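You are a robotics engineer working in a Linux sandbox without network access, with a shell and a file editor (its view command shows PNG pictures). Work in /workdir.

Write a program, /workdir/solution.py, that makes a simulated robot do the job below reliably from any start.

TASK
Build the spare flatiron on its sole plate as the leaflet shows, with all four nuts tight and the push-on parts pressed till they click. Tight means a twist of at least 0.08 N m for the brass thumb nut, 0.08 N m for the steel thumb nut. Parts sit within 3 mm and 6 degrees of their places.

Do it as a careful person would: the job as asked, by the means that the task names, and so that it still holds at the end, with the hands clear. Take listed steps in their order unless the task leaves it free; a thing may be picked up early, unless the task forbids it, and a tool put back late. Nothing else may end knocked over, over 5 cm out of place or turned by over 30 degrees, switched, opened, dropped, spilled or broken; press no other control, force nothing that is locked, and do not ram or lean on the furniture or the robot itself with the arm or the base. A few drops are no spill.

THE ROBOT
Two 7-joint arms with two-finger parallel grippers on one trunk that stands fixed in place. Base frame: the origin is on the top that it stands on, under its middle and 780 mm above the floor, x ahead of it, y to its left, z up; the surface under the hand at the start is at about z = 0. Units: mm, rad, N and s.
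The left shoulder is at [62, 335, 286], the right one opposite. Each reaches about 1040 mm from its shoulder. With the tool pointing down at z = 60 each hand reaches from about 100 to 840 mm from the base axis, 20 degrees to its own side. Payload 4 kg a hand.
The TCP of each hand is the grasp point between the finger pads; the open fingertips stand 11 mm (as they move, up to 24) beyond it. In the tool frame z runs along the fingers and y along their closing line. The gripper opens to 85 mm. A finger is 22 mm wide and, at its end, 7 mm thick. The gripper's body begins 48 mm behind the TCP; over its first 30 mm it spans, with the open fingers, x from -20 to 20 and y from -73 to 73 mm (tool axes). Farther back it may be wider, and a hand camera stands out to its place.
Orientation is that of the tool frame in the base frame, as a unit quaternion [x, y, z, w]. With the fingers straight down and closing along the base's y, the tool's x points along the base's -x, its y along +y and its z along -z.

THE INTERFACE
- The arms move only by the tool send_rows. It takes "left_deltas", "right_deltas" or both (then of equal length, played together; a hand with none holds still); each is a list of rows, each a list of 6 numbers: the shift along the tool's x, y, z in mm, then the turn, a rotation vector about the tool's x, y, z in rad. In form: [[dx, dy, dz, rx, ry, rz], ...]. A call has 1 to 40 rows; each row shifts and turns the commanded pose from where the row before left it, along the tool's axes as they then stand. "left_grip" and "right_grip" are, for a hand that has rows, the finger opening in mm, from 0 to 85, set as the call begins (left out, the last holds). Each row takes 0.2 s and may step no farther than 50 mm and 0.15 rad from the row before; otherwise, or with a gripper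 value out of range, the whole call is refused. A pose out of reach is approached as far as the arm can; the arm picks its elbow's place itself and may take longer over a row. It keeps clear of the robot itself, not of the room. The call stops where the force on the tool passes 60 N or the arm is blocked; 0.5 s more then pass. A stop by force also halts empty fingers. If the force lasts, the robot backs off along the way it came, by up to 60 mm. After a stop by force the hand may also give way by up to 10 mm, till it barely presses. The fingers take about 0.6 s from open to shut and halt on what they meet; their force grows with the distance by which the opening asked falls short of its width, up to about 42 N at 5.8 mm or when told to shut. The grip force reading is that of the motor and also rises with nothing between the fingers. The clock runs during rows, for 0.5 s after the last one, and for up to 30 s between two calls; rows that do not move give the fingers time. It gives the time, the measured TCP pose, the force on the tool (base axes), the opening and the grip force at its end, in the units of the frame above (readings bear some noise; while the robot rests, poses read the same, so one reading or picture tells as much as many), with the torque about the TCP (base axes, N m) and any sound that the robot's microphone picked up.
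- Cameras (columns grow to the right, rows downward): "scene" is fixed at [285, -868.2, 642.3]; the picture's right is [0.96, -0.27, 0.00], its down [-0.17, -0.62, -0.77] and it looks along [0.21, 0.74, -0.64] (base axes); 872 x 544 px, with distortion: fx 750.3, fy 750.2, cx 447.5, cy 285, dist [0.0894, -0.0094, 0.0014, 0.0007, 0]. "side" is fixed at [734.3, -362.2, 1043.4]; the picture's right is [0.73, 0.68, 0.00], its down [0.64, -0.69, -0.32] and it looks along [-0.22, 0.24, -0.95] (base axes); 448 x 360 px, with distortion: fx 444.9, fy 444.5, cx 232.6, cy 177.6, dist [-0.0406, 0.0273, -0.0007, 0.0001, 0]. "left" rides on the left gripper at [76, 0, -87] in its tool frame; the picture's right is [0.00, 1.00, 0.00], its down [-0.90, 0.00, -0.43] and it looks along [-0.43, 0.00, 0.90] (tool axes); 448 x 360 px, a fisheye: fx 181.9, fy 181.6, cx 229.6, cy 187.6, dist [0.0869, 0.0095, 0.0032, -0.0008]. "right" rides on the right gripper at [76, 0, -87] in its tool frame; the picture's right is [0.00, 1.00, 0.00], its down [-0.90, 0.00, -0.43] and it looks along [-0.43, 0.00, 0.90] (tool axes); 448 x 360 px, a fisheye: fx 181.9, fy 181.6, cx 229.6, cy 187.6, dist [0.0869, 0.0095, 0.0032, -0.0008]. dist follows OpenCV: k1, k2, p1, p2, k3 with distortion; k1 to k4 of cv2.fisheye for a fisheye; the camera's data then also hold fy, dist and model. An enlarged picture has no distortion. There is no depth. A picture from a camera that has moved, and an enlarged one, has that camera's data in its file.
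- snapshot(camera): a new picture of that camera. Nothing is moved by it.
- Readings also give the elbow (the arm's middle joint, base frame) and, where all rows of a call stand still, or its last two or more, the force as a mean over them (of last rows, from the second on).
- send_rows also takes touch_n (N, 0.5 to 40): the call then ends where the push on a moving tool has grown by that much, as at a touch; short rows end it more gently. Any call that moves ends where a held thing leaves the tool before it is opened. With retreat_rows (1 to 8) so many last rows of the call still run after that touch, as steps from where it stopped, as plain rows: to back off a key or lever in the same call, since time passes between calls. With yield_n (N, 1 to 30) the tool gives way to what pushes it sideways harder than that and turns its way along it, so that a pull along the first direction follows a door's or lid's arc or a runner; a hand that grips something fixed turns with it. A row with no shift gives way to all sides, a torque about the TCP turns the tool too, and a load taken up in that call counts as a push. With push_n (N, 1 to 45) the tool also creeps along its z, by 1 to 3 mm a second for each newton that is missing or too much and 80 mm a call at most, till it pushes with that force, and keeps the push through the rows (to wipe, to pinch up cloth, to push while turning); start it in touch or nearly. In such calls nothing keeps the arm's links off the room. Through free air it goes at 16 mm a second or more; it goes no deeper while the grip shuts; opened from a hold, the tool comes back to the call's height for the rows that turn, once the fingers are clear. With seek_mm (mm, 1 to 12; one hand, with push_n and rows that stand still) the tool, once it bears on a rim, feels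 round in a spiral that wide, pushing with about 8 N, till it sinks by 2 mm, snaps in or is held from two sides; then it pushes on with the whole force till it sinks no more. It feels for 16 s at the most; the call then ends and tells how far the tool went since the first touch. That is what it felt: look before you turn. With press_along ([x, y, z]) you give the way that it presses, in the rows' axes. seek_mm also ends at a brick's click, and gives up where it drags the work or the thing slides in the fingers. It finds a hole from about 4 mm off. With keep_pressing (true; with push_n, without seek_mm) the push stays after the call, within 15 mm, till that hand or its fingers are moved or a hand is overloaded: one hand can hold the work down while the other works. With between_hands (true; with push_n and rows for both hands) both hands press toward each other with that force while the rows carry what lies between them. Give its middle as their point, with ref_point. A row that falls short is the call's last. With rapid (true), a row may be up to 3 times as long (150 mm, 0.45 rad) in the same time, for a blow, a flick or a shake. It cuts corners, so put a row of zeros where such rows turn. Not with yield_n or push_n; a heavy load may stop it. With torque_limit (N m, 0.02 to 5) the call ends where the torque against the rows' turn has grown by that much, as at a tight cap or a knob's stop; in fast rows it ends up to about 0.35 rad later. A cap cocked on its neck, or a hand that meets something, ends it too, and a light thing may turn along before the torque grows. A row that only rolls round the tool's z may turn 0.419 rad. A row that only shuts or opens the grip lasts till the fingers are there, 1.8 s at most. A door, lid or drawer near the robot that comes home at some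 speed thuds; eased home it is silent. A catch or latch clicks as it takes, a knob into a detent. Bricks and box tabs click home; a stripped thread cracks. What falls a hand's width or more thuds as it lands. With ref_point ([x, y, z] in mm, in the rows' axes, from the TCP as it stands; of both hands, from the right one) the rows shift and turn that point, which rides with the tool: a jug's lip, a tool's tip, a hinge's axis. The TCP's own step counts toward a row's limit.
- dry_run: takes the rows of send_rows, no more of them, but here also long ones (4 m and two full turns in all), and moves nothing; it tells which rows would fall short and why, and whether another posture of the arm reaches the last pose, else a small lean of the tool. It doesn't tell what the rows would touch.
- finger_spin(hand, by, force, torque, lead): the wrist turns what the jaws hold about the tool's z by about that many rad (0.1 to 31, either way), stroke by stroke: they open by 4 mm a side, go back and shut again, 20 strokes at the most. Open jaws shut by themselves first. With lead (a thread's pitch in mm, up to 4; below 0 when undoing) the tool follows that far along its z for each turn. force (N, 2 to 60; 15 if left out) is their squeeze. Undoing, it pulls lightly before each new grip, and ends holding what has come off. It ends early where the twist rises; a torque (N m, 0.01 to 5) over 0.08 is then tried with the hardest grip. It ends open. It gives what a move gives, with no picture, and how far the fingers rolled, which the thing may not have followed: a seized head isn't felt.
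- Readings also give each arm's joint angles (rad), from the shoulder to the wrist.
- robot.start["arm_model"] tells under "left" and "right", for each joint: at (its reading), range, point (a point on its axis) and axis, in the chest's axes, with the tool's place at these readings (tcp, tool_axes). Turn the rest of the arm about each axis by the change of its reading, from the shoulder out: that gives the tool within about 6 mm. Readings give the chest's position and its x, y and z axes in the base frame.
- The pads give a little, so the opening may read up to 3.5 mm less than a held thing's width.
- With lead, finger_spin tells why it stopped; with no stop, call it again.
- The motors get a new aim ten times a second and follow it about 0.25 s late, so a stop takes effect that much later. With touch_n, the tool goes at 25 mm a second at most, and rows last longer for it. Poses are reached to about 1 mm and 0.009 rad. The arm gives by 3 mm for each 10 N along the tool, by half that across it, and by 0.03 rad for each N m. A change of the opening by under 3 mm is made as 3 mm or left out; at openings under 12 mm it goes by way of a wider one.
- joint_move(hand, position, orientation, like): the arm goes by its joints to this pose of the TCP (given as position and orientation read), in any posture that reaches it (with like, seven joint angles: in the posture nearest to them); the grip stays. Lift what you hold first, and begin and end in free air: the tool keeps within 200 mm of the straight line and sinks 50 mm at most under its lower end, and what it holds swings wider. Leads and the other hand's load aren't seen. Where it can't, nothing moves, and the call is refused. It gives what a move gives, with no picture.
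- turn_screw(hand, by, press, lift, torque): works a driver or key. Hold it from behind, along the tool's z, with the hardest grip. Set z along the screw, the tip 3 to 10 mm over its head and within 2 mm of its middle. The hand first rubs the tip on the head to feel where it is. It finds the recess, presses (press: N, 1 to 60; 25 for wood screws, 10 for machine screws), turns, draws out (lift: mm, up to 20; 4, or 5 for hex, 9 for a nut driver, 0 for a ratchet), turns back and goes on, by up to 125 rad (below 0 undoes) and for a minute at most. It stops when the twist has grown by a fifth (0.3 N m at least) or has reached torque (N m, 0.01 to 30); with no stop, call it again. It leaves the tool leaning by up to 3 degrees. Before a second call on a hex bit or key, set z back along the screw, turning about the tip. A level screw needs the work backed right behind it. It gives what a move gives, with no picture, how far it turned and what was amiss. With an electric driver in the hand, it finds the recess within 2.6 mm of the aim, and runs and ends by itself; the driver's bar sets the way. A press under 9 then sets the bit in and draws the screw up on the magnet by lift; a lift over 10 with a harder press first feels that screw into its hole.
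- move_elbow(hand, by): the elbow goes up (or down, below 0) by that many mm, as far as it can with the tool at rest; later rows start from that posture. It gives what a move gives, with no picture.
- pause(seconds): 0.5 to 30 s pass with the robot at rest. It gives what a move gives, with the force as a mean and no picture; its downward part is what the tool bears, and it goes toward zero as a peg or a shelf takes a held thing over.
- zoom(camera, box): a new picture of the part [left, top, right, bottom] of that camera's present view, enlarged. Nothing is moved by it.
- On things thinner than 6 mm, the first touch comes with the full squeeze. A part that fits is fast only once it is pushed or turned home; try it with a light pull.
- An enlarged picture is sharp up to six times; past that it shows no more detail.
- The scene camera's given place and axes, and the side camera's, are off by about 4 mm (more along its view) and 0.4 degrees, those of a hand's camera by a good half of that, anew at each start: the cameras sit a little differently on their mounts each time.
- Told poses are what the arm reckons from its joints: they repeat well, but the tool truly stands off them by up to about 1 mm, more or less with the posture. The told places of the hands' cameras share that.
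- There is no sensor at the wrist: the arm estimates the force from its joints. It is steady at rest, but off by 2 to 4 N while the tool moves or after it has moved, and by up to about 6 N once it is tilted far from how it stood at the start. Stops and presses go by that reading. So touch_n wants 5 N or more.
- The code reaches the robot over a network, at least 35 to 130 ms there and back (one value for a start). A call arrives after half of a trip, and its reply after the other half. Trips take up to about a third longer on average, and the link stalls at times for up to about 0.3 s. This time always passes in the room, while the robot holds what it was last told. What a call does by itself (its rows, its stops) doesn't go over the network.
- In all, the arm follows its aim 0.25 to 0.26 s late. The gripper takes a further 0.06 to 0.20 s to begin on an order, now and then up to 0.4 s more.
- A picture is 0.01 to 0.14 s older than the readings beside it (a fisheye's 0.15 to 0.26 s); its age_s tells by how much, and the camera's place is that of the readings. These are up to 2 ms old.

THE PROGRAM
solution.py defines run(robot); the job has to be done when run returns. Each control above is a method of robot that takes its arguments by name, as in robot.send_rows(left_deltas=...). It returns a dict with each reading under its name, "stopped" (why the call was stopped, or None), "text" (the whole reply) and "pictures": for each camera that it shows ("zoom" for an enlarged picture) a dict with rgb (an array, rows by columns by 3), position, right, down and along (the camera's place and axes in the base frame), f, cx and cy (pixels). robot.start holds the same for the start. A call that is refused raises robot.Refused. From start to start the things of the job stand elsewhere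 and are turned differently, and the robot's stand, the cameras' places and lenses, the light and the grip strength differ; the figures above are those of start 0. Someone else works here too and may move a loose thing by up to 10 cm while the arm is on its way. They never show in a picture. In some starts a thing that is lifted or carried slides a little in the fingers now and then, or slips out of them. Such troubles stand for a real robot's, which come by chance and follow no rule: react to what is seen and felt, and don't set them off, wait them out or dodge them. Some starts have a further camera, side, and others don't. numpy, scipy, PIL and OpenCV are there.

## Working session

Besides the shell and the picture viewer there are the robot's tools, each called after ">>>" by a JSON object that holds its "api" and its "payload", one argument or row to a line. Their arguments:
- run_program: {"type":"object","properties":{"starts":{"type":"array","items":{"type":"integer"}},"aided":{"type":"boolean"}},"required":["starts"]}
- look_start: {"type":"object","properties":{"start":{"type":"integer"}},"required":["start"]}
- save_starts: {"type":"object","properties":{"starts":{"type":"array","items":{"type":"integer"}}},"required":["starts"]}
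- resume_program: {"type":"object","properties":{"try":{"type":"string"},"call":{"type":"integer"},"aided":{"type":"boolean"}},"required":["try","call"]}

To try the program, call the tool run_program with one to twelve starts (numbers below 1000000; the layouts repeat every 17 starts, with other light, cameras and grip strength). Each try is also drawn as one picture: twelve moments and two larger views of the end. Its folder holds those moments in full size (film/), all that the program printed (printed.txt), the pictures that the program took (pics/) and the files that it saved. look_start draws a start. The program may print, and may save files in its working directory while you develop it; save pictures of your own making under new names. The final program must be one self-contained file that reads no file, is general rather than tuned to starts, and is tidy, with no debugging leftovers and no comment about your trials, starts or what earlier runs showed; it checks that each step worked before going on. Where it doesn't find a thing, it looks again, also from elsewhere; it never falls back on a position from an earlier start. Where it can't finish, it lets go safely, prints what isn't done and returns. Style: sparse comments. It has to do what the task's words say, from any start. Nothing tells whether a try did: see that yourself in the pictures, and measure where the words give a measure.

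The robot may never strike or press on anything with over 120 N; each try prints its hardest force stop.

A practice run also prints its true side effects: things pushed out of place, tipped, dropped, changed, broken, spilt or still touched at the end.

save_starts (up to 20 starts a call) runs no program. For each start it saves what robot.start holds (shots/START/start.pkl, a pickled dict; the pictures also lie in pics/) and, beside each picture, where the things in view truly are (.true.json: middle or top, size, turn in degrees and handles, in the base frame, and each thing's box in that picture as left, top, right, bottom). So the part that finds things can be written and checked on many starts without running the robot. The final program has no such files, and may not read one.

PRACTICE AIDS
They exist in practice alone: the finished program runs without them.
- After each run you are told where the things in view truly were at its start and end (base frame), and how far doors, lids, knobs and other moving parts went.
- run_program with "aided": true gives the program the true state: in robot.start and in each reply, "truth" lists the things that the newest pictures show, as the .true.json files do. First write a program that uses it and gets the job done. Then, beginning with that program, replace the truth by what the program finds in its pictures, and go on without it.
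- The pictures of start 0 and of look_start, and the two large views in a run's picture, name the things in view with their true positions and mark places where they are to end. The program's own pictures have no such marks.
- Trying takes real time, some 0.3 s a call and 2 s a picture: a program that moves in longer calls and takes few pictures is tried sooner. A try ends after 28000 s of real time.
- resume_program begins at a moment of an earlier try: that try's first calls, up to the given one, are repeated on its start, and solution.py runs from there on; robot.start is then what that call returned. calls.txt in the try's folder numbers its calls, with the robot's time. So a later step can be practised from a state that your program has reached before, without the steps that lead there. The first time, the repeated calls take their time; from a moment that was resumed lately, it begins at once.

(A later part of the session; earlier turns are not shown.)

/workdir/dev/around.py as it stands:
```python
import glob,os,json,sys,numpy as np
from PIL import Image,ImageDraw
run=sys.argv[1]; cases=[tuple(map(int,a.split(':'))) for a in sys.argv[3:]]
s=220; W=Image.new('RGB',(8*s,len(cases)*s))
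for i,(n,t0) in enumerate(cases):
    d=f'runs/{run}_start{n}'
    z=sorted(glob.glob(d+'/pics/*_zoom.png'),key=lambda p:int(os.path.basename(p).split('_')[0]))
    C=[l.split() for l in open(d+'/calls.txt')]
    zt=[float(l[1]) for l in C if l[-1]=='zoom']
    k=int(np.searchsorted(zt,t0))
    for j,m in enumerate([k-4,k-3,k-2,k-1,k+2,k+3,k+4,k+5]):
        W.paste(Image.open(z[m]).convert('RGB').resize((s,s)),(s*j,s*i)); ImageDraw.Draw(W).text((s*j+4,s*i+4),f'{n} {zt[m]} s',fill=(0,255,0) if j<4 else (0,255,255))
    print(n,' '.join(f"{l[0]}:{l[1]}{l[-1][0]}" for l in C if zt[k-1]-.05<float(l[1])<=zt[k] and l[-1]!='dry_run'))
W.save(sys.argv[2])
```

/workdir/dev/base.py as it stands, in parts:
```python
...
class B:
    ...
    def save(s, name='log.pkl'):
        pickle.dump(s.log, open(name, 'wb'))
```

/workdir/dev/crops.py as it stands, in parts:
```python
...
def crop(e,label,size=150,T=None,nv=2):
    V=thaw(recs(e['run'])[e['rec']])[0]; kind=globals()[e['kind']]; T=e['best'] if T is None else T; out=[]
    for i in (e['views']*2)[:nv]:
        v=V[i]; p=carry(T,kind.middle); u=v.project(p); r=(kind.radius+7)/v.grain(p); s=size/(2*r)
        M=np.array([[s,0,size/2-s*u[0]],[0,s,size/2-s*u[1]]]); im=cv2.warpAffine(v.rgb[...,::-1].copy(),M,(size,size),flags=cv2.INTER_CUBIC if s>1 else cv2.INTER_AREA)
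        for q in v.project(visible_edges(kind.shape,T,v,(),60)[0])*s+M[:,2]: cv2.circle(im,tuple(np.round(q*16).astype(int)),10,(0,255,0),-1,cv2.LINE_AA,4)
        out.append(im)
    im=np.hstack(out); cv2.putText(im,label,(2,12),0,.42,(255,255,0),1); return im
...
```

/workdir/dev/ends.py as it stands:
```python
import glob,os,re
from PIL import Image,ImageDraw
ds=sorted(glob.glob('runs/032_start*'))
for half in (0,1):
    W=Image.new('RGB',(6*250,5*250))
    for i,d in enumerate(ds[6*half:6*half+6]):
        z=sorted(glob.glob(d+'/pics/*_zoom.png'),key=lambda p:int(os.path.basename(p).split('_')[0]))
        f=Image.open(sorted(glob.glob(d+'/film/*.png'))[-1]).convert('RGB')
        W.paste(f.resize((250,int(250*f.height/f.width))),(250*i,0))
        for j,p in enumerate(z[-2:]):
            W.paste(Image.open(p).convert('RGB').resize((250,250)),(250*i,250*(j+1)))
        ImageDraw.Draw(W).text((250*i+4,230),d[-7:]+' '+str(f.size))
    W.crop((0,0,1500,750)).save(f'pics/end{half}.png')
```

>>> {"api": "run_program", "payload": {
  "starts": [82,83,84,85,86,87,88,89,90,91,92,94],
  "aided": false
}}

```text
start 82: the program ran to its end; ended at 3109 s after 1683 calls; force stops 0; side effects: none; picture: runs/033_start82/film.png
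truly, at the start (base frame, mm): beige heating element middle [244.0, -152.0, 18.0], turned 45.0 degrees; black pressure plate middle [304.0, -212.0, 20.0], turned 45.0 degrees; white ceramic spacer middle [225.0, -289.0, 13.0], turned -121.0 degrees; blue thermostat middle [267.0, -318.0, 18.0], turned 133.0 degrees; brown terminal block middle [494.0, -132.0, 19.0], turned -48.0 degrees; shiny iron cover middle [618.0, 200.0, 29.0], turned 45.0 degrees; red iron deck middle [677.0, 125.0, 21.0], turned 45.0 degrees; brass thumb nut middle [302.0, -383.0, 7.0], turned 132.0 degrees; brass thumb nut middle [535.0, -270.0, 5.0], turned 108.0 degrees; yellow spindle middle [367.0, -118.0, 15.0], turned -168.0 degrees; green thermal fuse middle [583.0, -220.0, 7.0], turned -22.0 degrees; steel thumb nut middle [444.0, -317.0, 15.0], turned 39.0 degrees; steel thumb nut middle [760.0, -39.0, 6.0], turned 111.0 degrees; black temperature knob middle [421.0, -199.0, 15.0], turned 2.0 degrees; red iron handle middle [742.0, 71.0, 47.0], turned 45.0 degrees; small pilot bulb middle [555.0, -99.0, 15.0], turned 4.0 degrees
truly, at the end (base frame, mm): beige heating element middle [477.0, -26.0, 18.0], turned 45.0 degrees; black pressure plate middle [478.0, -26.0, 23.0], turned 45.0 degrees; white ceramic spacer middle [478.0, -25.0, 31.0], turned -178.0 degrees; blue thermostat middle [483.0, -19.0, 44.0], turned 44.0 degrees; brown terminal block middle [422.0, -80.0, 26.0], turned -135.0 degrees; shiny iron cover middle [479.0, -24.0, 36.0], turned 44.0 degrees; red iron deck middle [471.0, -31.0, 60.0], turned 45.0 degrees; brass thumb nut middle [469.0, -60.0, 32.0], turned -175.0 degrees; brass thumb nut middle [442.0, -33.0, 32.0], turned -10.0 degrees; yellow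 spindle middle [477.0, -25.0, 61.0], turned -74.0 degrees; green thermal fuse middle [422.0, -80.0, 36.0], turned -97.0 degrees; steel thumb nut middle [437.0, -64.0, 71.0], turned -41.0 degrees; steel thumb nut middle [517.0, 14.0, 71.0], turned -84.0 degrees; black temperature knob middle [477.0, -25.0, 75.0], turned 90.0 degrees; red iron handle middle [477.0, -26.0, 103.0], turned 45.0 degrees; small pilot bulb middle [515.0, 12.0, 142.0], turned -116.0 degrees
The iron is built.

start 83: the program ran to its end; ended at 2547 s after 1499 calls; force stops 0; side effects: none; picture: runs/033_start83/film.png
truly, at the start (base frame, mm): beige heating element middle [244.0, -152.0, 18.0], turned 45.0 degrees; black pressure plate middle [304.0, -212.0, 20.0], turned 45.0 degrees; white ceramic spacer middle [392.0, -308.0, 13.0], turned 112.0 degrees; blue thermostat middle [285.0, -370.0, 14.0], turned 124.0 degrees; brown terminal block middle [353.0, -279.0, 19.0], turned 114.0 degrees; shiny iron cover middle [618.0, 200.0, 29.0], turned 45.0 degrees; red iron deck middle [677.0, 125.0, 21.0], turned 45.0 degrees; brass thumb nut middle [527.0, -236.0, 14.0], turned -91.0 degrees; brass thumb nut middle [378.0, -137.0, 14.0], turned -92.0 degrees; yellow spindle middle [214.0, -279.0, 15.0], turned 172.0 degrees; green thermal fuse middle [474.0, -330.0, 7.0], turned 77.0 degrees; steel thumb nut middle [600.0, -198.0, 8.0], turned -144.0 degrees; steel thumb nut middle [392.0, -378.0, 15.0], turned 32.0 degrees; black temperature knob middle [547.0, -112.0, 15.0], turned 63.0 degrees; red iron handle middle [742.0, 71.0, 47.0], turned 45.0 degrees; small pilot bulb middle [590.0, -33.0, 15.0], turned 26.0 degrees
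truly, at the end (base frame, mm): beige heating element middle [478.0, -25.0, 18.0], turned 44.0 degrees; black pressure plate middle [479.0, -25.0, 23.0], turned 44.0 degrees; white ceramic spacer middle [477.0, -26.0, 31.0], turned -22.0 degrees; blue thermostat middle [483.0, -20.0, 44.0], turned 45.0 degrees; brown terminal block middle [421.0, -81.0, 26.0], turned 44.0 degrees; shiny iron cover middle [480.0, -24.0, 36.0], turned 44.0 degrees; red iron deck middle [472.0, -32.0, 60.0], turned 44.0 degrees; brass thumb nut middle [443.0, -33.0, 32.0], turned 3.0 degrees; brass thumb nut middle [469.0, -60.0, 32.0], turned 24.0 degrees; yellow spindle middle [478.0, -25.0, 61.0], turned -64.0 degrees; green thermal fuse middle [421.0, -81.0, 36.0], turned 91.0 degrees; steel thumb nut middle [437.0, -64.0, 71.0], turned 106.0 degrees; steel thumb nut middle [518.0, 14.0, 71.0], turned 95.0 degrees; black temperature knob middle [478.0, -25.0, 75.0], turned -127.0 degrees; red iron handle middle [478.0, -26.0, 103.0], turned 44.0 degrees; small pilot bulb middle [516.0, 11.0, 142.0], turned -54.0 degrees
The iron is built.

start 84: the program ran to its end; ended at 2369 s after 1387 calls; force stops 0; side effects: none; picture: runs/033_start84/film.png
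truly, at the start (base frame, mm): beige heating element middle [244.0, -152.0, 18.0], turned 45.0 degrees; black pressure plate middle [304.0, -212.0, 20.0], turned 45.0 degrees; white ceramic spacer middle [513.0, -122.0, 13.0], turned -89.0 degrees; blue thermostat middle [488.0, -226.0, 18.0], turned 138.0 degrees; brown terminal block middle [292.0, -387.0, 10.0], turned 23.0 degrees; shiny iron cover middle [618.0, 200.0, 29.0], turned 45.0 degrees; red iron deck middle [677.0, 125.0, 21.0], turned 45.0 degrees; brass thumb nut middle [588.0, -216.0, 5.0], turned -18.0 degrees; brass thumb nut middle [234.0, -333.0, 5.0], turned 68.0 degrees; yellow spindle middle [436.0, -311.0, 15.0], turned -95.0 degrees; green thermal fuse middle [276.0, -342.0, 16.0], turned -9.0 degrees; steel thumb nut middle [391.0, -113.0, 15.0], turned -56.0 degrees; steel thumb nut middle [402.0, -366.0, 15.0], turned 4.0 degrees; black temperature knob middle [374.0, -275.0, 15.0], turned -50.0 degrees; red iron handle middle [771.0, 109.0, 22.0], turned -124.0 degrees; small pilot bulb middle [640.0, 11.0, 15.0], turned -160.0 degrees
truly, at the end (base frame, mm): beige heating element middle [479.0, -25.0, 18.0], turned 44.0 degrees; black pressure plate middle [479.0, -25.0, 23.0], turned 44.0 degrees; blue thermostat middle [484.0, -19.0, 44.0], turned 44.0 degrees; brown terminal block middle [422.0, -80.0, 26.0], turned -136.0 degrees; shiny iron cover middle [481.0, -24.0, 36.0], turned 44.0 degrees; red iron deck middle [472.0, -31.0, 60.0], turned 45.0 degrees; brass thumb nut middle [470.0, -60.0, 32.0], turned 32.0 degrees; brass thumb nut middle [443.0, -33.0, 32.0], turned -128.0 degrees; yellow spindle middle [478.0, -25.0, 61.0], turned -51.0 degrees; green thermal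 fuse middle [422.0, -80.0, 36.0], turned 97.0 degrees; steel thumb nut middle [438.0, -64.0, 71.0], turned 112.0 degrees; steel thumb nut middle [518.0, 14.0, 71.0], turned 47.0 degrees; black temperature knob middle [478.0, -25.0, 75.0], turned 49.0 degrees; red iron handle middle [478.0, -25.0, 103.0], turned 45.0 degrees; small pilot bulb middle [517.0, 13.0, 142.0], turned -116.0 degrees; orange lamp lens middle [517.0, 13.0, 142.0], turned -107.0 degrees
The iron is built.

start 85: the program ran to its end; ended at 2536 s after 1442 calls; force stops 0; side effects: none; picture: runs/033_start85/film.png
truly, at the start (base frame, mm): beige heating element middle [244.0, -152.0, 18.0], turned 45.0 degrees; black pressure plate middle [304.0, -212.0, 20.0], turned 45.0 degrees; white ceramic spacer middle [337.0, -335.0, 13.0], turned 78.0 degrees; blue thermostat middle [603.0, -173.0, 18.0], turned -135.0 degrees; brown terminal block middle [228.0, -281.0, 19.0], turned 79.0 degrees; shiny iron cover middle [618.0, 200.0, 29.0], turned 45.0 degrees; red iron deck middle [677.0, 125.0, 21.0], turned 45.0 degrees; brass thumb nut middle [342.0, -425.0, 7.0], turned -43.0 degrees; brass thumb nut middle [473.0, -131.0, 14.0], turned -100.0 degrees; yellow spindle middle [264.0, -375.0, 6.0], turned 78.0 degrees; green thermal fuse middle [525.0, -243.0, 16.0], turned -163.0 degrees; steel thumb nut middle [392.0, -366.0, 15.0], turned 103.0 degrees; steel thumb nut middle [452.0, -254.0, 15.0], turned 120.0 degrees; black temperature knob middle [408.0, -141.0, 15.0], turned -61.0 degrees; red iron handle middle [749.0, -26.0, 22.0], turned -129.0 degrees; small pilot bulb middle [616.0, 16.0, 15.0], turned -102.0 degrees
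truly, at the end (base frame, mm): beige heating element middle [479.0, -24.0, 18.0], turned 44.0 degrees; black pressure plate middle [479.0, -24.0, 23.0], turned 44.0 degrees; white ceramic spacer middle [478.0, -24.0, 31.0], turned -88.0 degrees; blue thermostat middle [484.0, -18.0, 44.0], turned 43.0 degrees; brown terminal block middle [423.0, -79.0, 26.0], turned -135.0 degrees; shiny iron cover middle [480.0, -21.0, 36.0], turned 44.0 degrees; red iron deck middle [473.0, -30.0, 60.0], turned 45.0 degrees; brass thumb nut middle [470.0, -59.0, 32.0], turned -84.0 degrees; brass thumb nut middle [444.0, -31.0, 32.0], turned -111.0 degrees; yellow spindle middle [478.0, -24.0, 61.0], turned 76.0 degrees; green thermal fuse middle [423.0, -79.0, 36.0], turned 1.0 degrees; steel thumb nut middle [438.0, -63.0, 71.0], turned 157.0 degrees; steel thumb nut middle [518.0, 15.0, 71.0], turned 7.0 degrees; black temperature knob middle [478.0, -24.0, 75.0], turned 113.0 degrees; red iron handle middle [478.0, -24.0, 103.0], turned 44.0 degrees; small pilot bulb middle [517.0, 14.0, 142.0], turned -52.0 degrees
The iron is built.

start 86: the program ran to its end; ended at 2819 s after 1714 calls; force stops 0; side effects: none; picture: runs/033_start86/film.png
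truly, at the start (base frame, mm): beige heating element middle [244.0, -152.0, 18.0], turned 45.0 degrees; black pressure plate middle [304.0, -212.0, 20.0], turned 45.0 degrees; white ceramic spacer middle [420.0, -222.0, 13.0], turned 174.0 degrees; blue thermostat middle [480.0, -124.0, 18.0], turned 35.0 degrees; brown terminal block middle [487.0, -285.0, 19.0], turned -176.0 degrees; shiny iron cover middle [618.0, 200.0, 29.0], turned 45.0 degrees; red iron deck middle [677.0, 125.0, 21.0], turned 45.0 degrees; brass thumb nut middle [545.0, -260.0, 5.0], turned 30.0 degrees; brass thumb nut middle [603.0, -186.0, 5.0], turned 26.0 degrees; yellow spindle middle [345.0, -121.0, 15.0], turned 179.0 degrees; green thermal fuse middle [196.0, -236.0, 16.0], turned -163.0 degrees; steel thumb nut middle [356.0, -308.0, 15.0], turned 129.0 degrees; steel thumb nut middle [399.0, -118.0, 15.0], turned 6.0 degrees; black temperature knob middle [390.0, -347.0, 15.0], turned 145.0 degrees; red iron handle middle [827.0, 90.0, 22.0], turned 88.0 degrees; small pilot bulb middle [651.0, -51.0, 15.0], turned 149.0 degrees
truly, at the end (base frame, mm): beige heating element middle [478.0, -25.0, 18.0], turned 44.0 degrees; black pressure plate middle [477.0, -26.0, 23.0], turned 44.0 degrees; white ceramic spacer middle [478.0, -25.0, 31.0], turned -68.0 degrees; blue thermostat middle [484.0, -20.0, 44.0], turned 44.0 degrees; brown terminal block middle [421.0, -80.0, 26.0], turned -136.0 degrees; shiny iron cover middle [480.0, -24.0, 36.0], turned 45.0 degrees; red iron deck middle [471.0, -31.0, 60.0], turned 44.0 degrees; brass thumb nut middle [469.0, -60.0, 32.0], turned 91.0 degrees; brass thumb nut middle [443.0, -33.0, 32.0], turned 7.0 degrees; yellow spindle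 middle [478.0, -25.0, 61.0], turned -49.0 degrees; green thermal fuse middle [421.0, -80.0, 36.0], turned 46.0 degrees; steel thumb nut middle [437.0, -64.0, 71.0], turned 51.0 degrees; steel thumb nut middle [517.0, 14.0, 71.0], turned 49.0 degrees; black temperature knob middle [478.0, -25.0, 75.0], turned -113.0 degrees; red iron handle middle [477.0, -25.0, 103.0], turned 44.0 degrees; small pilot bulb middle [516.0, 12.0, 142.0], turned -99.0 degrees
The iron is built.

start 87: the program ran to its end; ended at 2364 s after 1413 calls; force stops 0; side effects: none; picture: runs/033_start87/film.png
truly, at the start (base frame, mm): beige heating element middle [209.0, -116.0, 18.0], turned 45.0 degrees; black pressure plate middle [269.0, -176.0, 20.0], turned 45.0 degrees; white ceramic spacer middle [407.0, -202.0, 13.0], turned -34.0 degrees; blue thermostat middle [444.0, -114.0, 18.0], turned -177.0 degrees; brown terminal block middle [170.0, -220.0, 19.0], turned -168.0 degrees; shiny iron cover middle [582.0, 236.0, 29.0], turned 45.0 degrees; red iron deck middle [641.0, 161.0, 21.0], turned 45.0 degrees; brass thumb nut middle [344.0, -332.0, 14.0], turned 139.0 degrees; brass thumb nut middle [513.0, -213.0, 7.0], turned 57.0 degrees; yellow spindle middle [333.0, -179.0, 15.0], turned -131.0 degrees; green thermal fuse middle [478.0, -48.0, 16.0], turned 106.0 degrees; steel thumb nut middle [285.0, -268.0, 15.0], turned 113.0 degrees; steel thumb nut middle [454.0, -271.0, 8.0], turned 51.0 degrees; black temperature knob middle [479.0, -161.0, 15.0], turned -60.0 degrees; red iron handle middle [740.0, 100.0, 22.0], turned -151.0 degrees; small pilot bulb middle [582.0, 65.0, 15.0], turned -145.0 degrees
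truly, at the end (base frame, mm): beige heating element middle [442.0, 11.0, 18.0], turned 44.0 degrees; black pressure plate middle [443.0, 11.0, 23.0], turned 44.0 degrees; white ceramic spacer middle [443.0, 11.0, 31.0], turned 174.0 degrees; blue thermostat middle [448.0, 16.0, 44.0], turned 45.0 degrees; brown terminal block middle [387.0, -44.0, 26.0], turned -135.0 degrees; shiny iron cover middle [445.0, 12.0, 36.0], turned 45.0 degrees; red iron deck middle [436.0, 5.0, 60.0], turned 45.0 degrees; brass thumb nut middle [408.0, 3.0, 32.0], turned 100.0 degrees; brass thumb nut middle [434.0, -24.0, 32.0], turned 62.0 degrees; yellow spindle middle [443.0, 10.0, 61.0], turned -71.0 degrees; green thermal fuse middle [387.0, -44.0, 36.0], turned 136.0 degrees; steel thumb nut middle [483.0, 50.0, 71.0], turned -142.0 degrees; steel thumb nut middle [403.0, -28.0, 71.0], turned -125.0 degrees; black temperature knob middle [443.0, 10.0, 75.0], turned 118.0 degrees; red iron handle middle [442.0, 10.0, 103.0], turned 44.0 degrees; small pilot bulb middle [480.0, 48.0, 142.0], turned -72.0 degrees
The iron is built.

start 88: the program ran to its end; ended at 2546 s after 1453 calls; force stops 0; side effects: none; picture: runs/033_start88/film.png
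truly, at the start (base frame, mm): beige heating element middle [244.0, -152.0, 18.0], turned 45.0 degrees; black pressure plate middle [304.0, -212.0, 20.0], turned 45.0 degrees; white ceramic spacer middle [356.0, -445.0, 4.0], turned -162.0 degrees; blue thermostat middle [374.0, -264.0, 18.0], turned 59.0 degrees; brown terminal block middle [457.0, -262.0, 19.0], turned -37.0 degrees; shiny iron cover middle [618.0, 200.0, 29.0], turned 45.0 degrees; red iron deck middle [677.0, 125.0, 21.0], turned 45.0 degrees; brass thumb nut middle [326.0, -373.0, 14.0], turned -119.0 degrees; brass thumb nut middle [462.0, -138.0, 14.0], turned 73.0 degrees; yellow spindle middle [389.0, -373.0, 15.0], turned -146.0 degrees; green thermal fuse middle [342.0, -313.0, 16.0], turned 63.0 degrees; steel thumb nut middle [301.0, -298.0, 15.0], turned 33.0 degrees; steel thumb nut middle [200.0, -260.0, 15.0], turned -142.0 degrees; black temperature knob middle [535.0, -124.0, 15.0], turned -178.0 degrees; red iron handle middle [752.0, 51.0, 22.0], turned 90.0 degrees; small pilot bulb middle [672.0, -58.0, 15.0], turned -178.0 degrees
truly, at the end (base frame, mm): beige heating element middle [477.0, -25.0, 18.0], turned 44.0 degrees; black pressure plate middle [477.0, -25.0, 23.0], turned 44.0 degrees; white ceramic spacer middle [478.0, -25.0, 31.0], turned 109.0 degrees; blue thermostat middle [484.0, -19.0, 44.0], turned 44.0 degrees; brown terminal block middle [422.0, -80.0, 26.0], turned -136.0 degrees; shiny iron cover middle [481.0, -23.0, 36.0], turned 44.0 degrees; red iron deck middle [472.0, -31.0, 60.0], turned 44.0 degrees; brass thumb nut middle [443.0, -33.0, 32.0], turned 55.0 degrees; brass thumb nut middle [469.0, -60.0, 32.0], turned 104.0 degrees; yellow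 spindle middle [478.0, -25.0, 61.0], turned -88.0 degrees; green thermal fuse middle [422.0, -80.0, 36.0], turned -58.0 degrees; steel thumb nut middle [437.0, -64.0, 71.0], turned -175.0 degrees; steel thumb nut middle [518.0, 14.0, 71.0], turned 89.0 degrees; black temperature knob middle [478.0, -25.0, 75.0], turned -51.0 degrees; red iron handle middle [478.0, -26.0, 103.0], turned 45.0 degrees; small pilot bulb middle [516.0, 12.0, 142.0], turned -105.0 degrees
The iron is built.

start 89: the program ran to its end; ended at 2294 s after 1347 calls; force stops 0; side effects: none; picture: runs/033_start89/film.png
truly, at the start (base frame, mm): beige heating element middle [244.0, -152.0, 18.0], turned 45.0 degrees; black pressure plate middle [304.0, -212.0, 20.0], turned 45.0 degrees; white ceramic spacer middle [320.0, -383.0, 13.0], turned -15.0 degrees; blue thermostat middle [393.0, -324.0, 18.0], turned -110.0 degrees; brown terminal block middle [381.0, -240.0, 19.0], turned -120.0 degrees; shiny iron cover middle [618.0, 200.0, 29.0], turned 45.0 degrees; red iron deck middle [677.0, 125.0, 21.0], turned 45.0 degrees; brass thumb nut middle [406.0, -132.0, 14.0], turned -97.0 degrees; brass thumb nut middle [588.0, -167.0, 14.0], turned -122.0 degrees; yellow spindle middle [349.0, -78.0, 15.0], turned 127.0 degrees; green thermal fuse middle [322.0, -291.0, 16.0], turned -43.0 degrees; steel thumb nut middle [545.0, -179.0, 15.0], turned -107.0 degrees; steel thumb nut middle [344.0, -116.0, 15.0], turned -39.0 degrees; black temperature knob middle [490.0, -294.0, 13.0], turned 8.0 degrees; red iron handle middle [790.0, 40.0, 22.0], turned 8.0 degrees; small pilot bulb middle [553.0, -76.0, 15.0], turned -152.0 degrees
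truly, at the end (base frame, mm): beige heating element middle [479.0, -25.0, 18.0], turned 44.0 degrees; black pressure plate middle [478.0, -24.0, 23.0], turned 44.0 degrees; white ceramic spacer middle [478.0, -25.0, 31.0], turned -92.0 degrees; blue thermostat middle [484.0, -18.0, 44.0], turned 44.0 degrees; brown terminal block middle [423.0, -79.0, 26.0], turned 44.0 degrees; shiny iron cover middle [481.0, -22.0, 36.0], turned 44.0 degrees; red iron deck middle [472.0, -29.0, 60.0], turned 44.0 degrees; brass thumb nut middle [444.0, -32.0, 32.0], turned 54.0 degrees; brass thumb nut middle [470.0, -59.0, 32.0], turned 89.0 degrees; yellow spindle middle [478.0, -24.0, 61.0], turned -73.0 degrees; green thermal fuse middle [423.0, -79.0, 36.0], turned 172.0 degrees; steel thumb nut middle [438.0, -63.0, 71.0], turned 148.0 degrees; steel thumb nut middle [518.0, 15.0, 71.0], turned -52.0 degrees; black temperature knob middle [478.0, -24.0, 75.0], turned 143.0 degrees; red iron handle middle [478.0, -24.0, 103.0], turned 44.0 degrees; small pilot bulb middle [517.0, 14.0, 142.0], turned -114.0 degrees
The iron is built.

start 90: the program ran to its end; ended at 2471 s after 1435 calls; force stops 0; side effects: none; picture: runs/033_start90/film.png
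truly, at the start (base frame, mm): beige heating element middle [244.0, -152.0, 18.0], turned 45.0 degrees; black pressure plate middle [304.0, -212.0, 20.0], turned 45.0 degrees; white ceramic spacer middle [339.0, -380.0, 13.0], turned -122.0 degrees; blue thermostat middle [491.0, -277.0, 18.0], turned -16.0 degrees; brown terminal block middle [207.0, -303.0, 14.0], turned 93.0 degrees; shiny iron cover middle [618.0, 200.0, 29.0], turned 45.0 degrees; red iron deck middle [677.0, 125.0, 21.0], turned 45.0 degrees; brass thumb nut middle [265.0, -309.0, 14.0], turned -26.0 degrees; brass thumb nut middle [391.0, -217.0, 14.0], turned 32.0 degrees; yellow spindle middle [600.0, -194.0, 9.0], turned -2.0 degrees; green thermal fuse middle [375.0, -327.0, 16.0], turned -78.0 degrees; steel thumb nut middle [353.0, -84.0, 15.0], turned 75.0 degrees; steel thumb nut middle [434.0, -286.0, 15.0], turned 38.0 degrees; black temperature knob middle [515.0, -117.0, 15.0], turned -65.0 degrees; red iron handle middle [730.0, -15.0, 22.0], turned 63.0 degrees; small pilot bulb middle [597.0, 33.0, 15.0], turned 155.0 degrees
truly, at the end (base frame, mm): beige heating element middle [480.0, -22.0, 18.0], turned 44.0 degrees; black pressure plate middle [480.0, -23.0, 23.0], turned 45.0 degrees; white ceramic spacer middle [479.0, -23.0, 31.0], turned 161.0 degrees; blue thermostat middle [484.0, -17.0, 44.0], turned 45.0 degrees; brown terminal block middle [424.0, -77.0, 26.0], turned 45.0 degrees; shiny iron cover middle [482.0, -21.0, 36.0], turned 44.0 degrees; red iron deck middle [474.0, -29.0, 60.0], turned 45.0 degrees; brass thumb nut middle [471.0, -57.0, 32.0], turned 64.0 degrees; brass thumb nut middle [445.0, -30.0, 32.0], turned 179.0 degrees; yellow spindle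 middle [479.0, -23.0, 61.0], turned -68.0 degrees; green thermal fuse middle [424.0, -77.0, 36.0], turned 146.0 degrees; steel thumb nut middle [440.0, -62.0, 71.0], turned 118.0 degrees; steel thumb nut middle [519.0, 17.0, 71.0], turned -79.0 degrees; black temperature knob middle [479.0, -23.0, 75.0], turned 24.0 degrees; red iron handle middle [480.0, -23.0, 103.0], turned 45.0 degrees; small pilot bulb middle [518.0, 15.0, 142.0], turned -117.0 degrees
The iron is built.

start 91: the program ran to its end; ended at 2489 s after 1493 calls; force stops 0; side effects: none; picture: runs/033_start91/film.png
truly, at the start (base frame, mm): beige heating element middle [244.0, -152.0, 18.0], turned 45.0 degrees; black pressure plate middle [304.0, -212.0, 20.0], turned 45.0 degrees; white ceramic spacer middle [508.0, -210.0, 13.0], turned 30.0 degrees; blue thermostat middle [194.0, -279.0, 15.0], turned 46.0 degrees; brown terminal block middle [489.0, -141.0, 19.0], turned 1.0 degrees; shiny iron cover middle [618.0, 200.0, 29.0], turned 45.0 degrees; red iron deck middle [677.0, 125.0, 21.0], turned 45.0 degrees; brass thumb nut middle [368.0, -86.0, 14.0], turned -148.0 degrees; brass thumb nut middle [310.0, -362.0, 14.0], turned 86.0 degrees; yellow spindle middle [249.0, -342.0, 6.0], turned -18.0 degrees; green thermal fuse middle [501.0, -299.0, 6.0], turned 47.0 degrees; steel thumb nut middle [518.0, -103.0, 15.0], turned -94.0 degrees; steel thumb nut middle [422.0, -152.0, 15.0], turned 151.0 degrees; black temperature knob middle [551.0, -173.0, 15.0], turned -129.0 degrees; red iron handle middle [701.0, -40.0, 22.0], turned 65.0 degrees; small pilot bulb middle [545.0, -53.0, 15.0], turned -24.0 degrees
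truly, at the end (base frame, mm): beige heating element middle [479.0, -24.0, 18.0], turned 45.0 degrees; black pressure plate middle [479.0, -24.0, 23.0], turned 45.0 degrees; white ceramic spacer middle [479.0, -24.0, 31.0], turned 60.0 degrees; blue thermostat middle [485.0, -19.0, 44.0], turned 44.0 degrees; brown terminal block middle [423.0, -79.0, 26.0], turned -136.0 degrees; shiny iron cover middle [481.0, -23.0, 36.0], turned 45.0 degrees; red iron deck middle [473.0, -30.0, 60.0], turned 45.0 degrees; brass thumb nut middle [470.0, -59.0, 32.0], turned -159.0 degrees; brass thumb nut middle [444.0, -32.0, 32.0], turned -97.0 degrees; yellow spindle middle [479.0, -24.0, 61.0], turned 134.0 degrees; green thermal fuse middle [423.0, -79.0, 36.0], turned -73.0 degrees; steel thumb nut middle [438.0, -63.0, 71.0], turned -141.0 degrees; steel thumb nut middle [518.0, 15.0, 71.0], turned 112.0 degrees; black temperature knob middle [479.0, -24.0, 75.0], turned 96.0 degrees; red iron handle middle [478.0, -25.0, 103.0], turned 45.0 degrees; small pilot bulb middle [516.0, 14.0, 142.0], turned -50.0 degrees
The iron is built.

start 92: the program ran to its end; ended at 2540 s after 1538 calls; force stops 0; side effects: none; picture: runs/033_start92/film.png
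truly, at the start (base frame, mm): beige heating element middle [244.0, -152.0, 18.0], turned 45.0 degrees; black pressure plate middle [304.0, -212.0, 20.0], turned 45.0 degrees; white ceramic spacer middle [549.0, -207.0, 13.0], turned -90.0 degrees; blue thermostat middle [427.0, -321.0, 18.0], turned 51.0 degrees; brown terminal block middle [325.0, -423.0, 8.0], turned 53.0 degrees; shiny iron cover middle [618.0, 200.0, 29.0], turned 45.0 degrees; red iron deck middle [677.0, 125.0, 21.0], turned 45.0 degrees; brass thumb nut middle [500.0, -204.0, 14.0], turned -82.0 degrees; brass thumb nut middle [337.0, -351.0, 14.0], turned 114.0 degrees; yellow spindle middle [400.0, -366.0, 15.0], turned -95.0 degrees; green thermal fuse middle [610.0, -183.0, 6.0], turned 45.0 degrees; steel thumb nut middle [432.0, -162.0, 15.0], turned -84.0 degrees; steel thumb nut middle [531.0, -258.0, 8.0], turned -134.0 degrees; black temperature knob middle [527.0, -89.0, 15.0], turned -162.0 degrees; red iron handle middle [743.0, 5.0, 22.0], turned 71.0 degrees; small pilot bulb middle [578.0, 67.0, 15.0], turned 144.0 degrees
truly, at the end (base frame, mm): beige heating element middle [479.0, -25.0, 18.0], turned 44.0 degrees; black pressure plate middle [479.0, -24.0, 23.0], turned 44.0 degrees; white ceramic spacer middle [478.0, -25.0, 31.0], turned 103.0 degrees; blue thermostat middle [484.0, -20.0, 44.0], turned 44.0 degrees; brown terminal block middle [422.0, -79.0, 26.0], turned 44.0 degrees; shiny iron cover middle [481.0, -22.0, 36.0], turned 44.0 degrees; red iron deck middle [472.0, -31.0, 60.0], turned 44.0 degrees; brass thumb nut middle [470.0, -59.0, 32.0], turned 11.0 degrees; brass thumb nut middle [443.0, -32.0, 32.0], turned 71.0 degrees; yellow spindle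 middle [478.0, -25.0, 61.0], turned -57.0 degrees; green thermal fuse middle [422.0, -79.0, 36.0], turned 82.0 degrees; steel thumb nut middle [518.0, 14.0, 71.0], turned 157.0 degrees; steel thumb nut middle [438.0, -64.0, 71.0], turned 141.0 degrees; black temperature knob middle [478.0, -25.0, 75.0], turned -92.0 degrees; red iron handle middle [478.0, -25.0, 103.0], turned 44.0 degrees; small pilot bulb middle [516.0, 13.0, 142.0], turned -108.0 degrees
The iron is built.

start 94: the program ran to its end; ended at 2839 s after 1572 calls; force stops 0; side effects: none; picture: runs/033_start94/film.png
truly, at the start (base frame, mm): beige heating element middle [244.0, -152.0, 18.0], turned 45.0 degrees; black pressure plate middle [304.0, -212.0, 20.0], turned 45.0 degrees; white ceramic spacer middle [323.0, -268.0, 13.0], turned 23.0 degrees; blue thermostat middle [379.0, -366.0, 18.0], turned 6.0 degrees; brown terminal block middle [427.0, -335.0, 19.0], turned -91.0 degrees; shiny iron cover middle [618.0, 200.0, 29.0], turned 45.0 degrees; red iron deck middle [677.0, 125.0, 21.0], turned 45.0 degrees; brass thumb nut middle [366.0, -124.0, 14.0], turned 180.0 degrees; brass thumb nut middle [588.0, -179.0, 14.0], turned -153.0 degrees; yellow spindle middle [231.0, -316.0, 6.0], turned 117.0 degrees; green thermal fuse middle [346.0, -298.0, 16.0], turned -35.0 degrees; steel thumb nut middle [391.0, -156.0, 15.0], turned 173.0 degrees; steel thumb nut middle [348.0, -402.0, 15.0], turned 100.0 degrees; black temperature knob middle [536.0, -144.0, 15.0], turned 59.0 degrees; red iron handle middle [794.0, 81.0, 22.0], turned 58.0 degrees; small pilot bulb middle [662.0, -2.0, 15.0], turned -124.0 degrees
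truly, at the end (base frame, mm): beige heating element middle [479.0, -25.0, 18.0], turned 44.0 degrees; black pressure plate middle [479.0, -25.0, 23.0], turned 44.0 degrees; white ceramic spacer middle [478.0, -25.0, 31.0], turned 98.0 degrees; blue thermostat middle [484.0, -19.0, 44.0], turned 44.0 degrees; brown terminal block middle [422.0, -79.0, 26.0], turned -136.0 degrees; shiny iron cover middle [481.0, -23.0, 36.0], turned 44.0 degrees; red iron deck middle [472.0, -31.0, 60.0], turned 44.0 degrees; brass thumb nut middle [443.0, -32.0, 32.0], turned -65.0 degrees; brass thumb nut middle [470.0, -59.0, 32.0], turned -112.0 degrees; yellow spindle middle [479.0, -25.0, 61.0], turned -165.0 degrees; green thermal fuse middle [422.0, -79.0, 36.0], turned -140.0 degrees; steel thumb nut middle [438.0, -64.0, 71.0], turned 8.0 degrees; steel thumb nut middle [518.0, 14.0, 71.0], turned 68.0 degrees; black temperature knob middle [479.0, -25.0, 75.0], turned -103.0 degrees; red iron handle middle [478.0, -25.0, 103.0], turned 44.0 degrees; small pilot bulb middle [517.0, 12.0, 142.0], turned -98.0 degrees
The iron is built.
```

```bash
cd /workdir; md5sum solution.py runs/033_start82/solution.py runs/032_start70/solution.py; python3 dev/sleeves.py 033; sed -i 's/032_start/033_start/' dev/ends.py; python3 dev/ends.py; python3 - <<'EOF'
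from PIL import Image
W=Image.new('RGB',(1500,1000))
for k in (0,1): W.paste(Image.open(f'/workdir/pics/end{k}.png').crop((0,500,1500,750)),(0,250*k))
W.paste(Image.open('/workdir/pics/sleeves.png'),(0,500)); W.save('/workdir/pics/both.png')
EOF
```

```text
98e76aafedb8f9f8512fc779df23c8a1  solution.py
98e76aafedb8f9f8512fc779df23c8a1  runs/033_start82/solution.py
98e76aafedb8f9f8512fc779df23c8a1  runs/032_start70/solution.py
82 321 [516.  14. 140.] [(1560, [503, -41]), (1568, [488, -46]), (1584, [209, -297]), (1601, [210, -300]), (2797, [462, -202]), (2805, [472, -235])]
83 284 [517.  15. 143.] [(2106, [466, -209]), (2113, [476, -241]), (2446, [484, -19]), (2453, [510, -53]), (2457, [587, -93]), (2464, [582, -86])]
84 266 [515.  10. 149.] [(153, [671, -41]), (159, [669, -41]), (162, [826, 115]), (165, [820, 121]), (167, [692, 248]), (173, [692, 248]), (1419, [384, -375]), (1437, [382, -371]), (2064, [469, -206]), (2071, [480, -239])]
85 267 [513.  12. 142.] [(2126, [468, -206]), (2133, [478, -240])]
86 341 [515.  10. 148.] [(177, [821, 121]), (273, [496, 5]), (280, [505, -22]), (286, [600, -97]), (292, [600, -94]), (2119, [433, -221]), (2136, [434, -218]), (2188, [468, -206]), (2195, [479, -239]), (2228, [486, 7]), (2236, [502, -34]), (2240, [542, -180]), (2247, [537, -167]), (2282, [589, -54]), (2289, [602, -83]), (2326, [459, 11]), (2329, [493, -16]), (2334, [579, -84]), (2341, [575, -73]), (2399, [486, -15]), (2406, [512, -50]), (2410, [616, -105]), (2417, [594, -78]), (2464, [472, -4]), (2466, [500, -20]), (2475, [598, -109]), (2482, [604, -79])]
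87 263 [479.  45. 149.] [(150, [632, -11]), (152, [789, 145]), (158, [784, 150]), (164, [655, 277]), (658, [448, 31]), (665, [457, 22]), (669, [565, -35]), (676, [561, -30]), (2069, [388, -252]), (2075, [358, -265])]
88 278 [517.  10. 146.] [(240, [513, -38]), (248, [484, -48]), (252, [294, -107]), (260, [304, -98]), (1709, [281, -291]), (1726, [283, -297]), (2120, [463, -195]), (2129, [470, -214]), (2164, [466, 7]), (2167, [501, -20]), (2175, [471, -222]), (2183, [468, -208]), (2232, [433, -210]), (2249, [440, -229])]
89 257 [516.  11. 148.] [(156, [671, -43]), (161, [821, 118]), (170, [693, 245]), (1148, [462, -27]), (1164, [466, -36]), (1169, [303, -297]), (1186, [305, -303]), (1972, [461, -182]), (1981, [474, -223])]
90 274 [519.  17. 146.] [(2057, [435, -219]), (2074, [435, -218]), (2125, [468, -206]), (2133, [479, -238])]
91 284 [517.  12. 141.] [(1020, [492, -13]), (1027, [500, -23]), (1031, [502, -121]), (1039, [494, -111]), (2180, [473, -213]), (2187, [474, -223]), (2228, [458, -184]), (2238, [472, -221])]
92 289 [518.  12. 144.] [(2023, [483, -11]), (2030, [511, -46]), (2034, [586, -82]), (2041, [581, -78]), (2125, [467, -218]), (2132, [470, -229]), (2174, [462, -190]), (2183, [471, -229])]
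94 295 [515.  16. 146.] [(151, [671, -38]), (161, [827, 118]), (167, [693, 252]), (174, [693, 251]), (1249, [606, -63]), (1257, [604, -69]), (1617, [472, -51]), (1624, [483, -40]), (1633, [643, 198]), (1640, [633, 183]), (1683, [524, 20]), (2410, [475, -211]), (2418, [478, -223]), (2464, [464, -179]), (2474, [476, -218]), (2623, [488, -10]), (2630, [515, -48]), (2635, [562, -146]), (2642, [562, -140])]
```

View /workdir/pics/both.png

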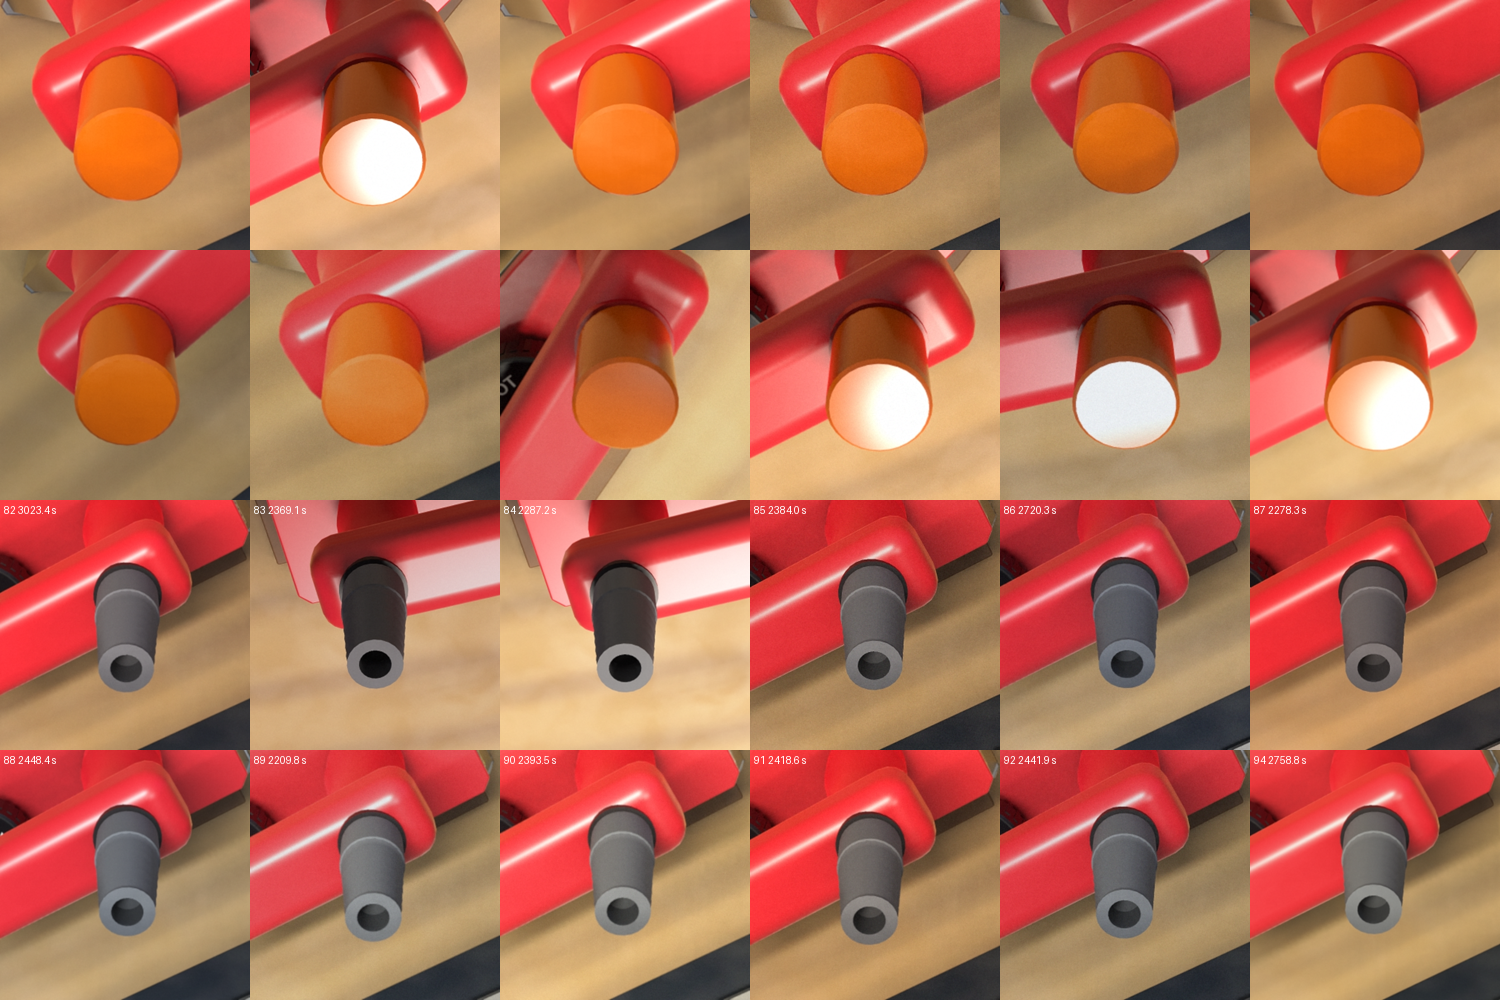

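```bash
cd /workdir; sed -i 's/^s=220/s=190/' dev/around.py; python3 dev/around.py 033 pics/a.png 82:1560 83:2446 86:273 86:2228 86:2326 86:2399 86:2464 87:658; python3 dev/around.py 033 pics/b.png 88:240 88:2164 89:1148 91:1020 92:2023 94:1617 94:2623
```

```text
82 711:1538.8z 713:1541.0s 714:1541.8s 715:1543.6s 716:1544.8s 717:1546.2s 718:1547.5s 719:1549.5s 720:1552.5s 722:1554.0s 723:1558.4j 725:1560.0s 726:1560.1z
83 1422:2438.9z 1423:2441.1s 1424:2444.0s 1426:2446.5s 1427:2446.5z
86 141:253.4z 142:254.3s 143:256.5s 144:257.6s 145:258.8s 147:260.3s 148:267.7j 150:269.8s 152:273.2s 153:273.3z
86 1225:2203.6z 1226:2203.6z 1228:2207.2s 1229:2208.1s 1230:2209.6s 1231:2210.8s 1233:2213.2s 1234:2214.8s 1235:2216.6s 1236:2219.5s 1238:2221.3s 1239:2227.1j 1241:2228.5s 1242:2228.6z
86 1299:2307.3z 1301:2310.9s 1302:2311.7s 1303:2313.3s 1304:2314.2s 1306:2316.5s 1307:2318.1s 1308:2319.8s 1309:2322.8s 1311:2326.7s 1312:2326.9z
86 1359:2384.9z 1360:2386.1s 1361:2388.3s 1362:2389.5s 1363:2390.6s 1365:2392.1s 1366:2397.8j 1368:2399.2s 1369:2399.3z
86 1418:2456.4z 1419:2457.5s 1420:2459.5s 1421:2460.7s 1422:2461.8s 1424:2464.0s 1425:2464.1z
87 363:650.8z 364:652.9s 365:655.8s 367:658.8s 368:658.9z
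88 117:216.7z 119:218.6s 120:219.4s 121:221.0s 122:222.7s 124:225.1s 125:226.7s 126:228.5s 127:231.5s 129:233.0s 130:239.1j 132:240.6s 133:240.7z
88 1165:2143.7z 1167:2148.0s 1168:2149.0s 1169:2150.8s 1170:2151.9s 1172:2154.4s 1173:2156.0s 1174:2157.8s 1175:2160.8s 1177:2164.4s 1178:2164.5z
89 612:1136.0z 613:1138.0s 614:1141.0s 616:1142.5s 617:1147.1j 619:1148.5s 620:1148.6z
91 535:1004.8s 536:1004.8z 538:1006.5s 539:1007.2s 540:1009.0s 541:1010.1s 543:1012.6s 544:1014.2s 545:1015.9s 546:1018.9s 548:1020.8s 549:1020.9z
92 1121:2010.9s 1122:2010.9z 1123:2011.8s 1124:2013.9s 1125:2015.1s 1126:2016.4s 1128:2017.9s 1129:2021.6j 1131:2023.0s 1132:2023.1z
94 822:1607.9z 823:1610.4s 824:1613.5s 826:1617.2s 827:1617.3z
94 1401:2608.4z 1402:2609.4s 1403:2611.5s 1404:2612.8s 1405:2613.8s 1407:2615.6s 1408:2621.4j 1410:2623.0s 1411:2623.2z
```

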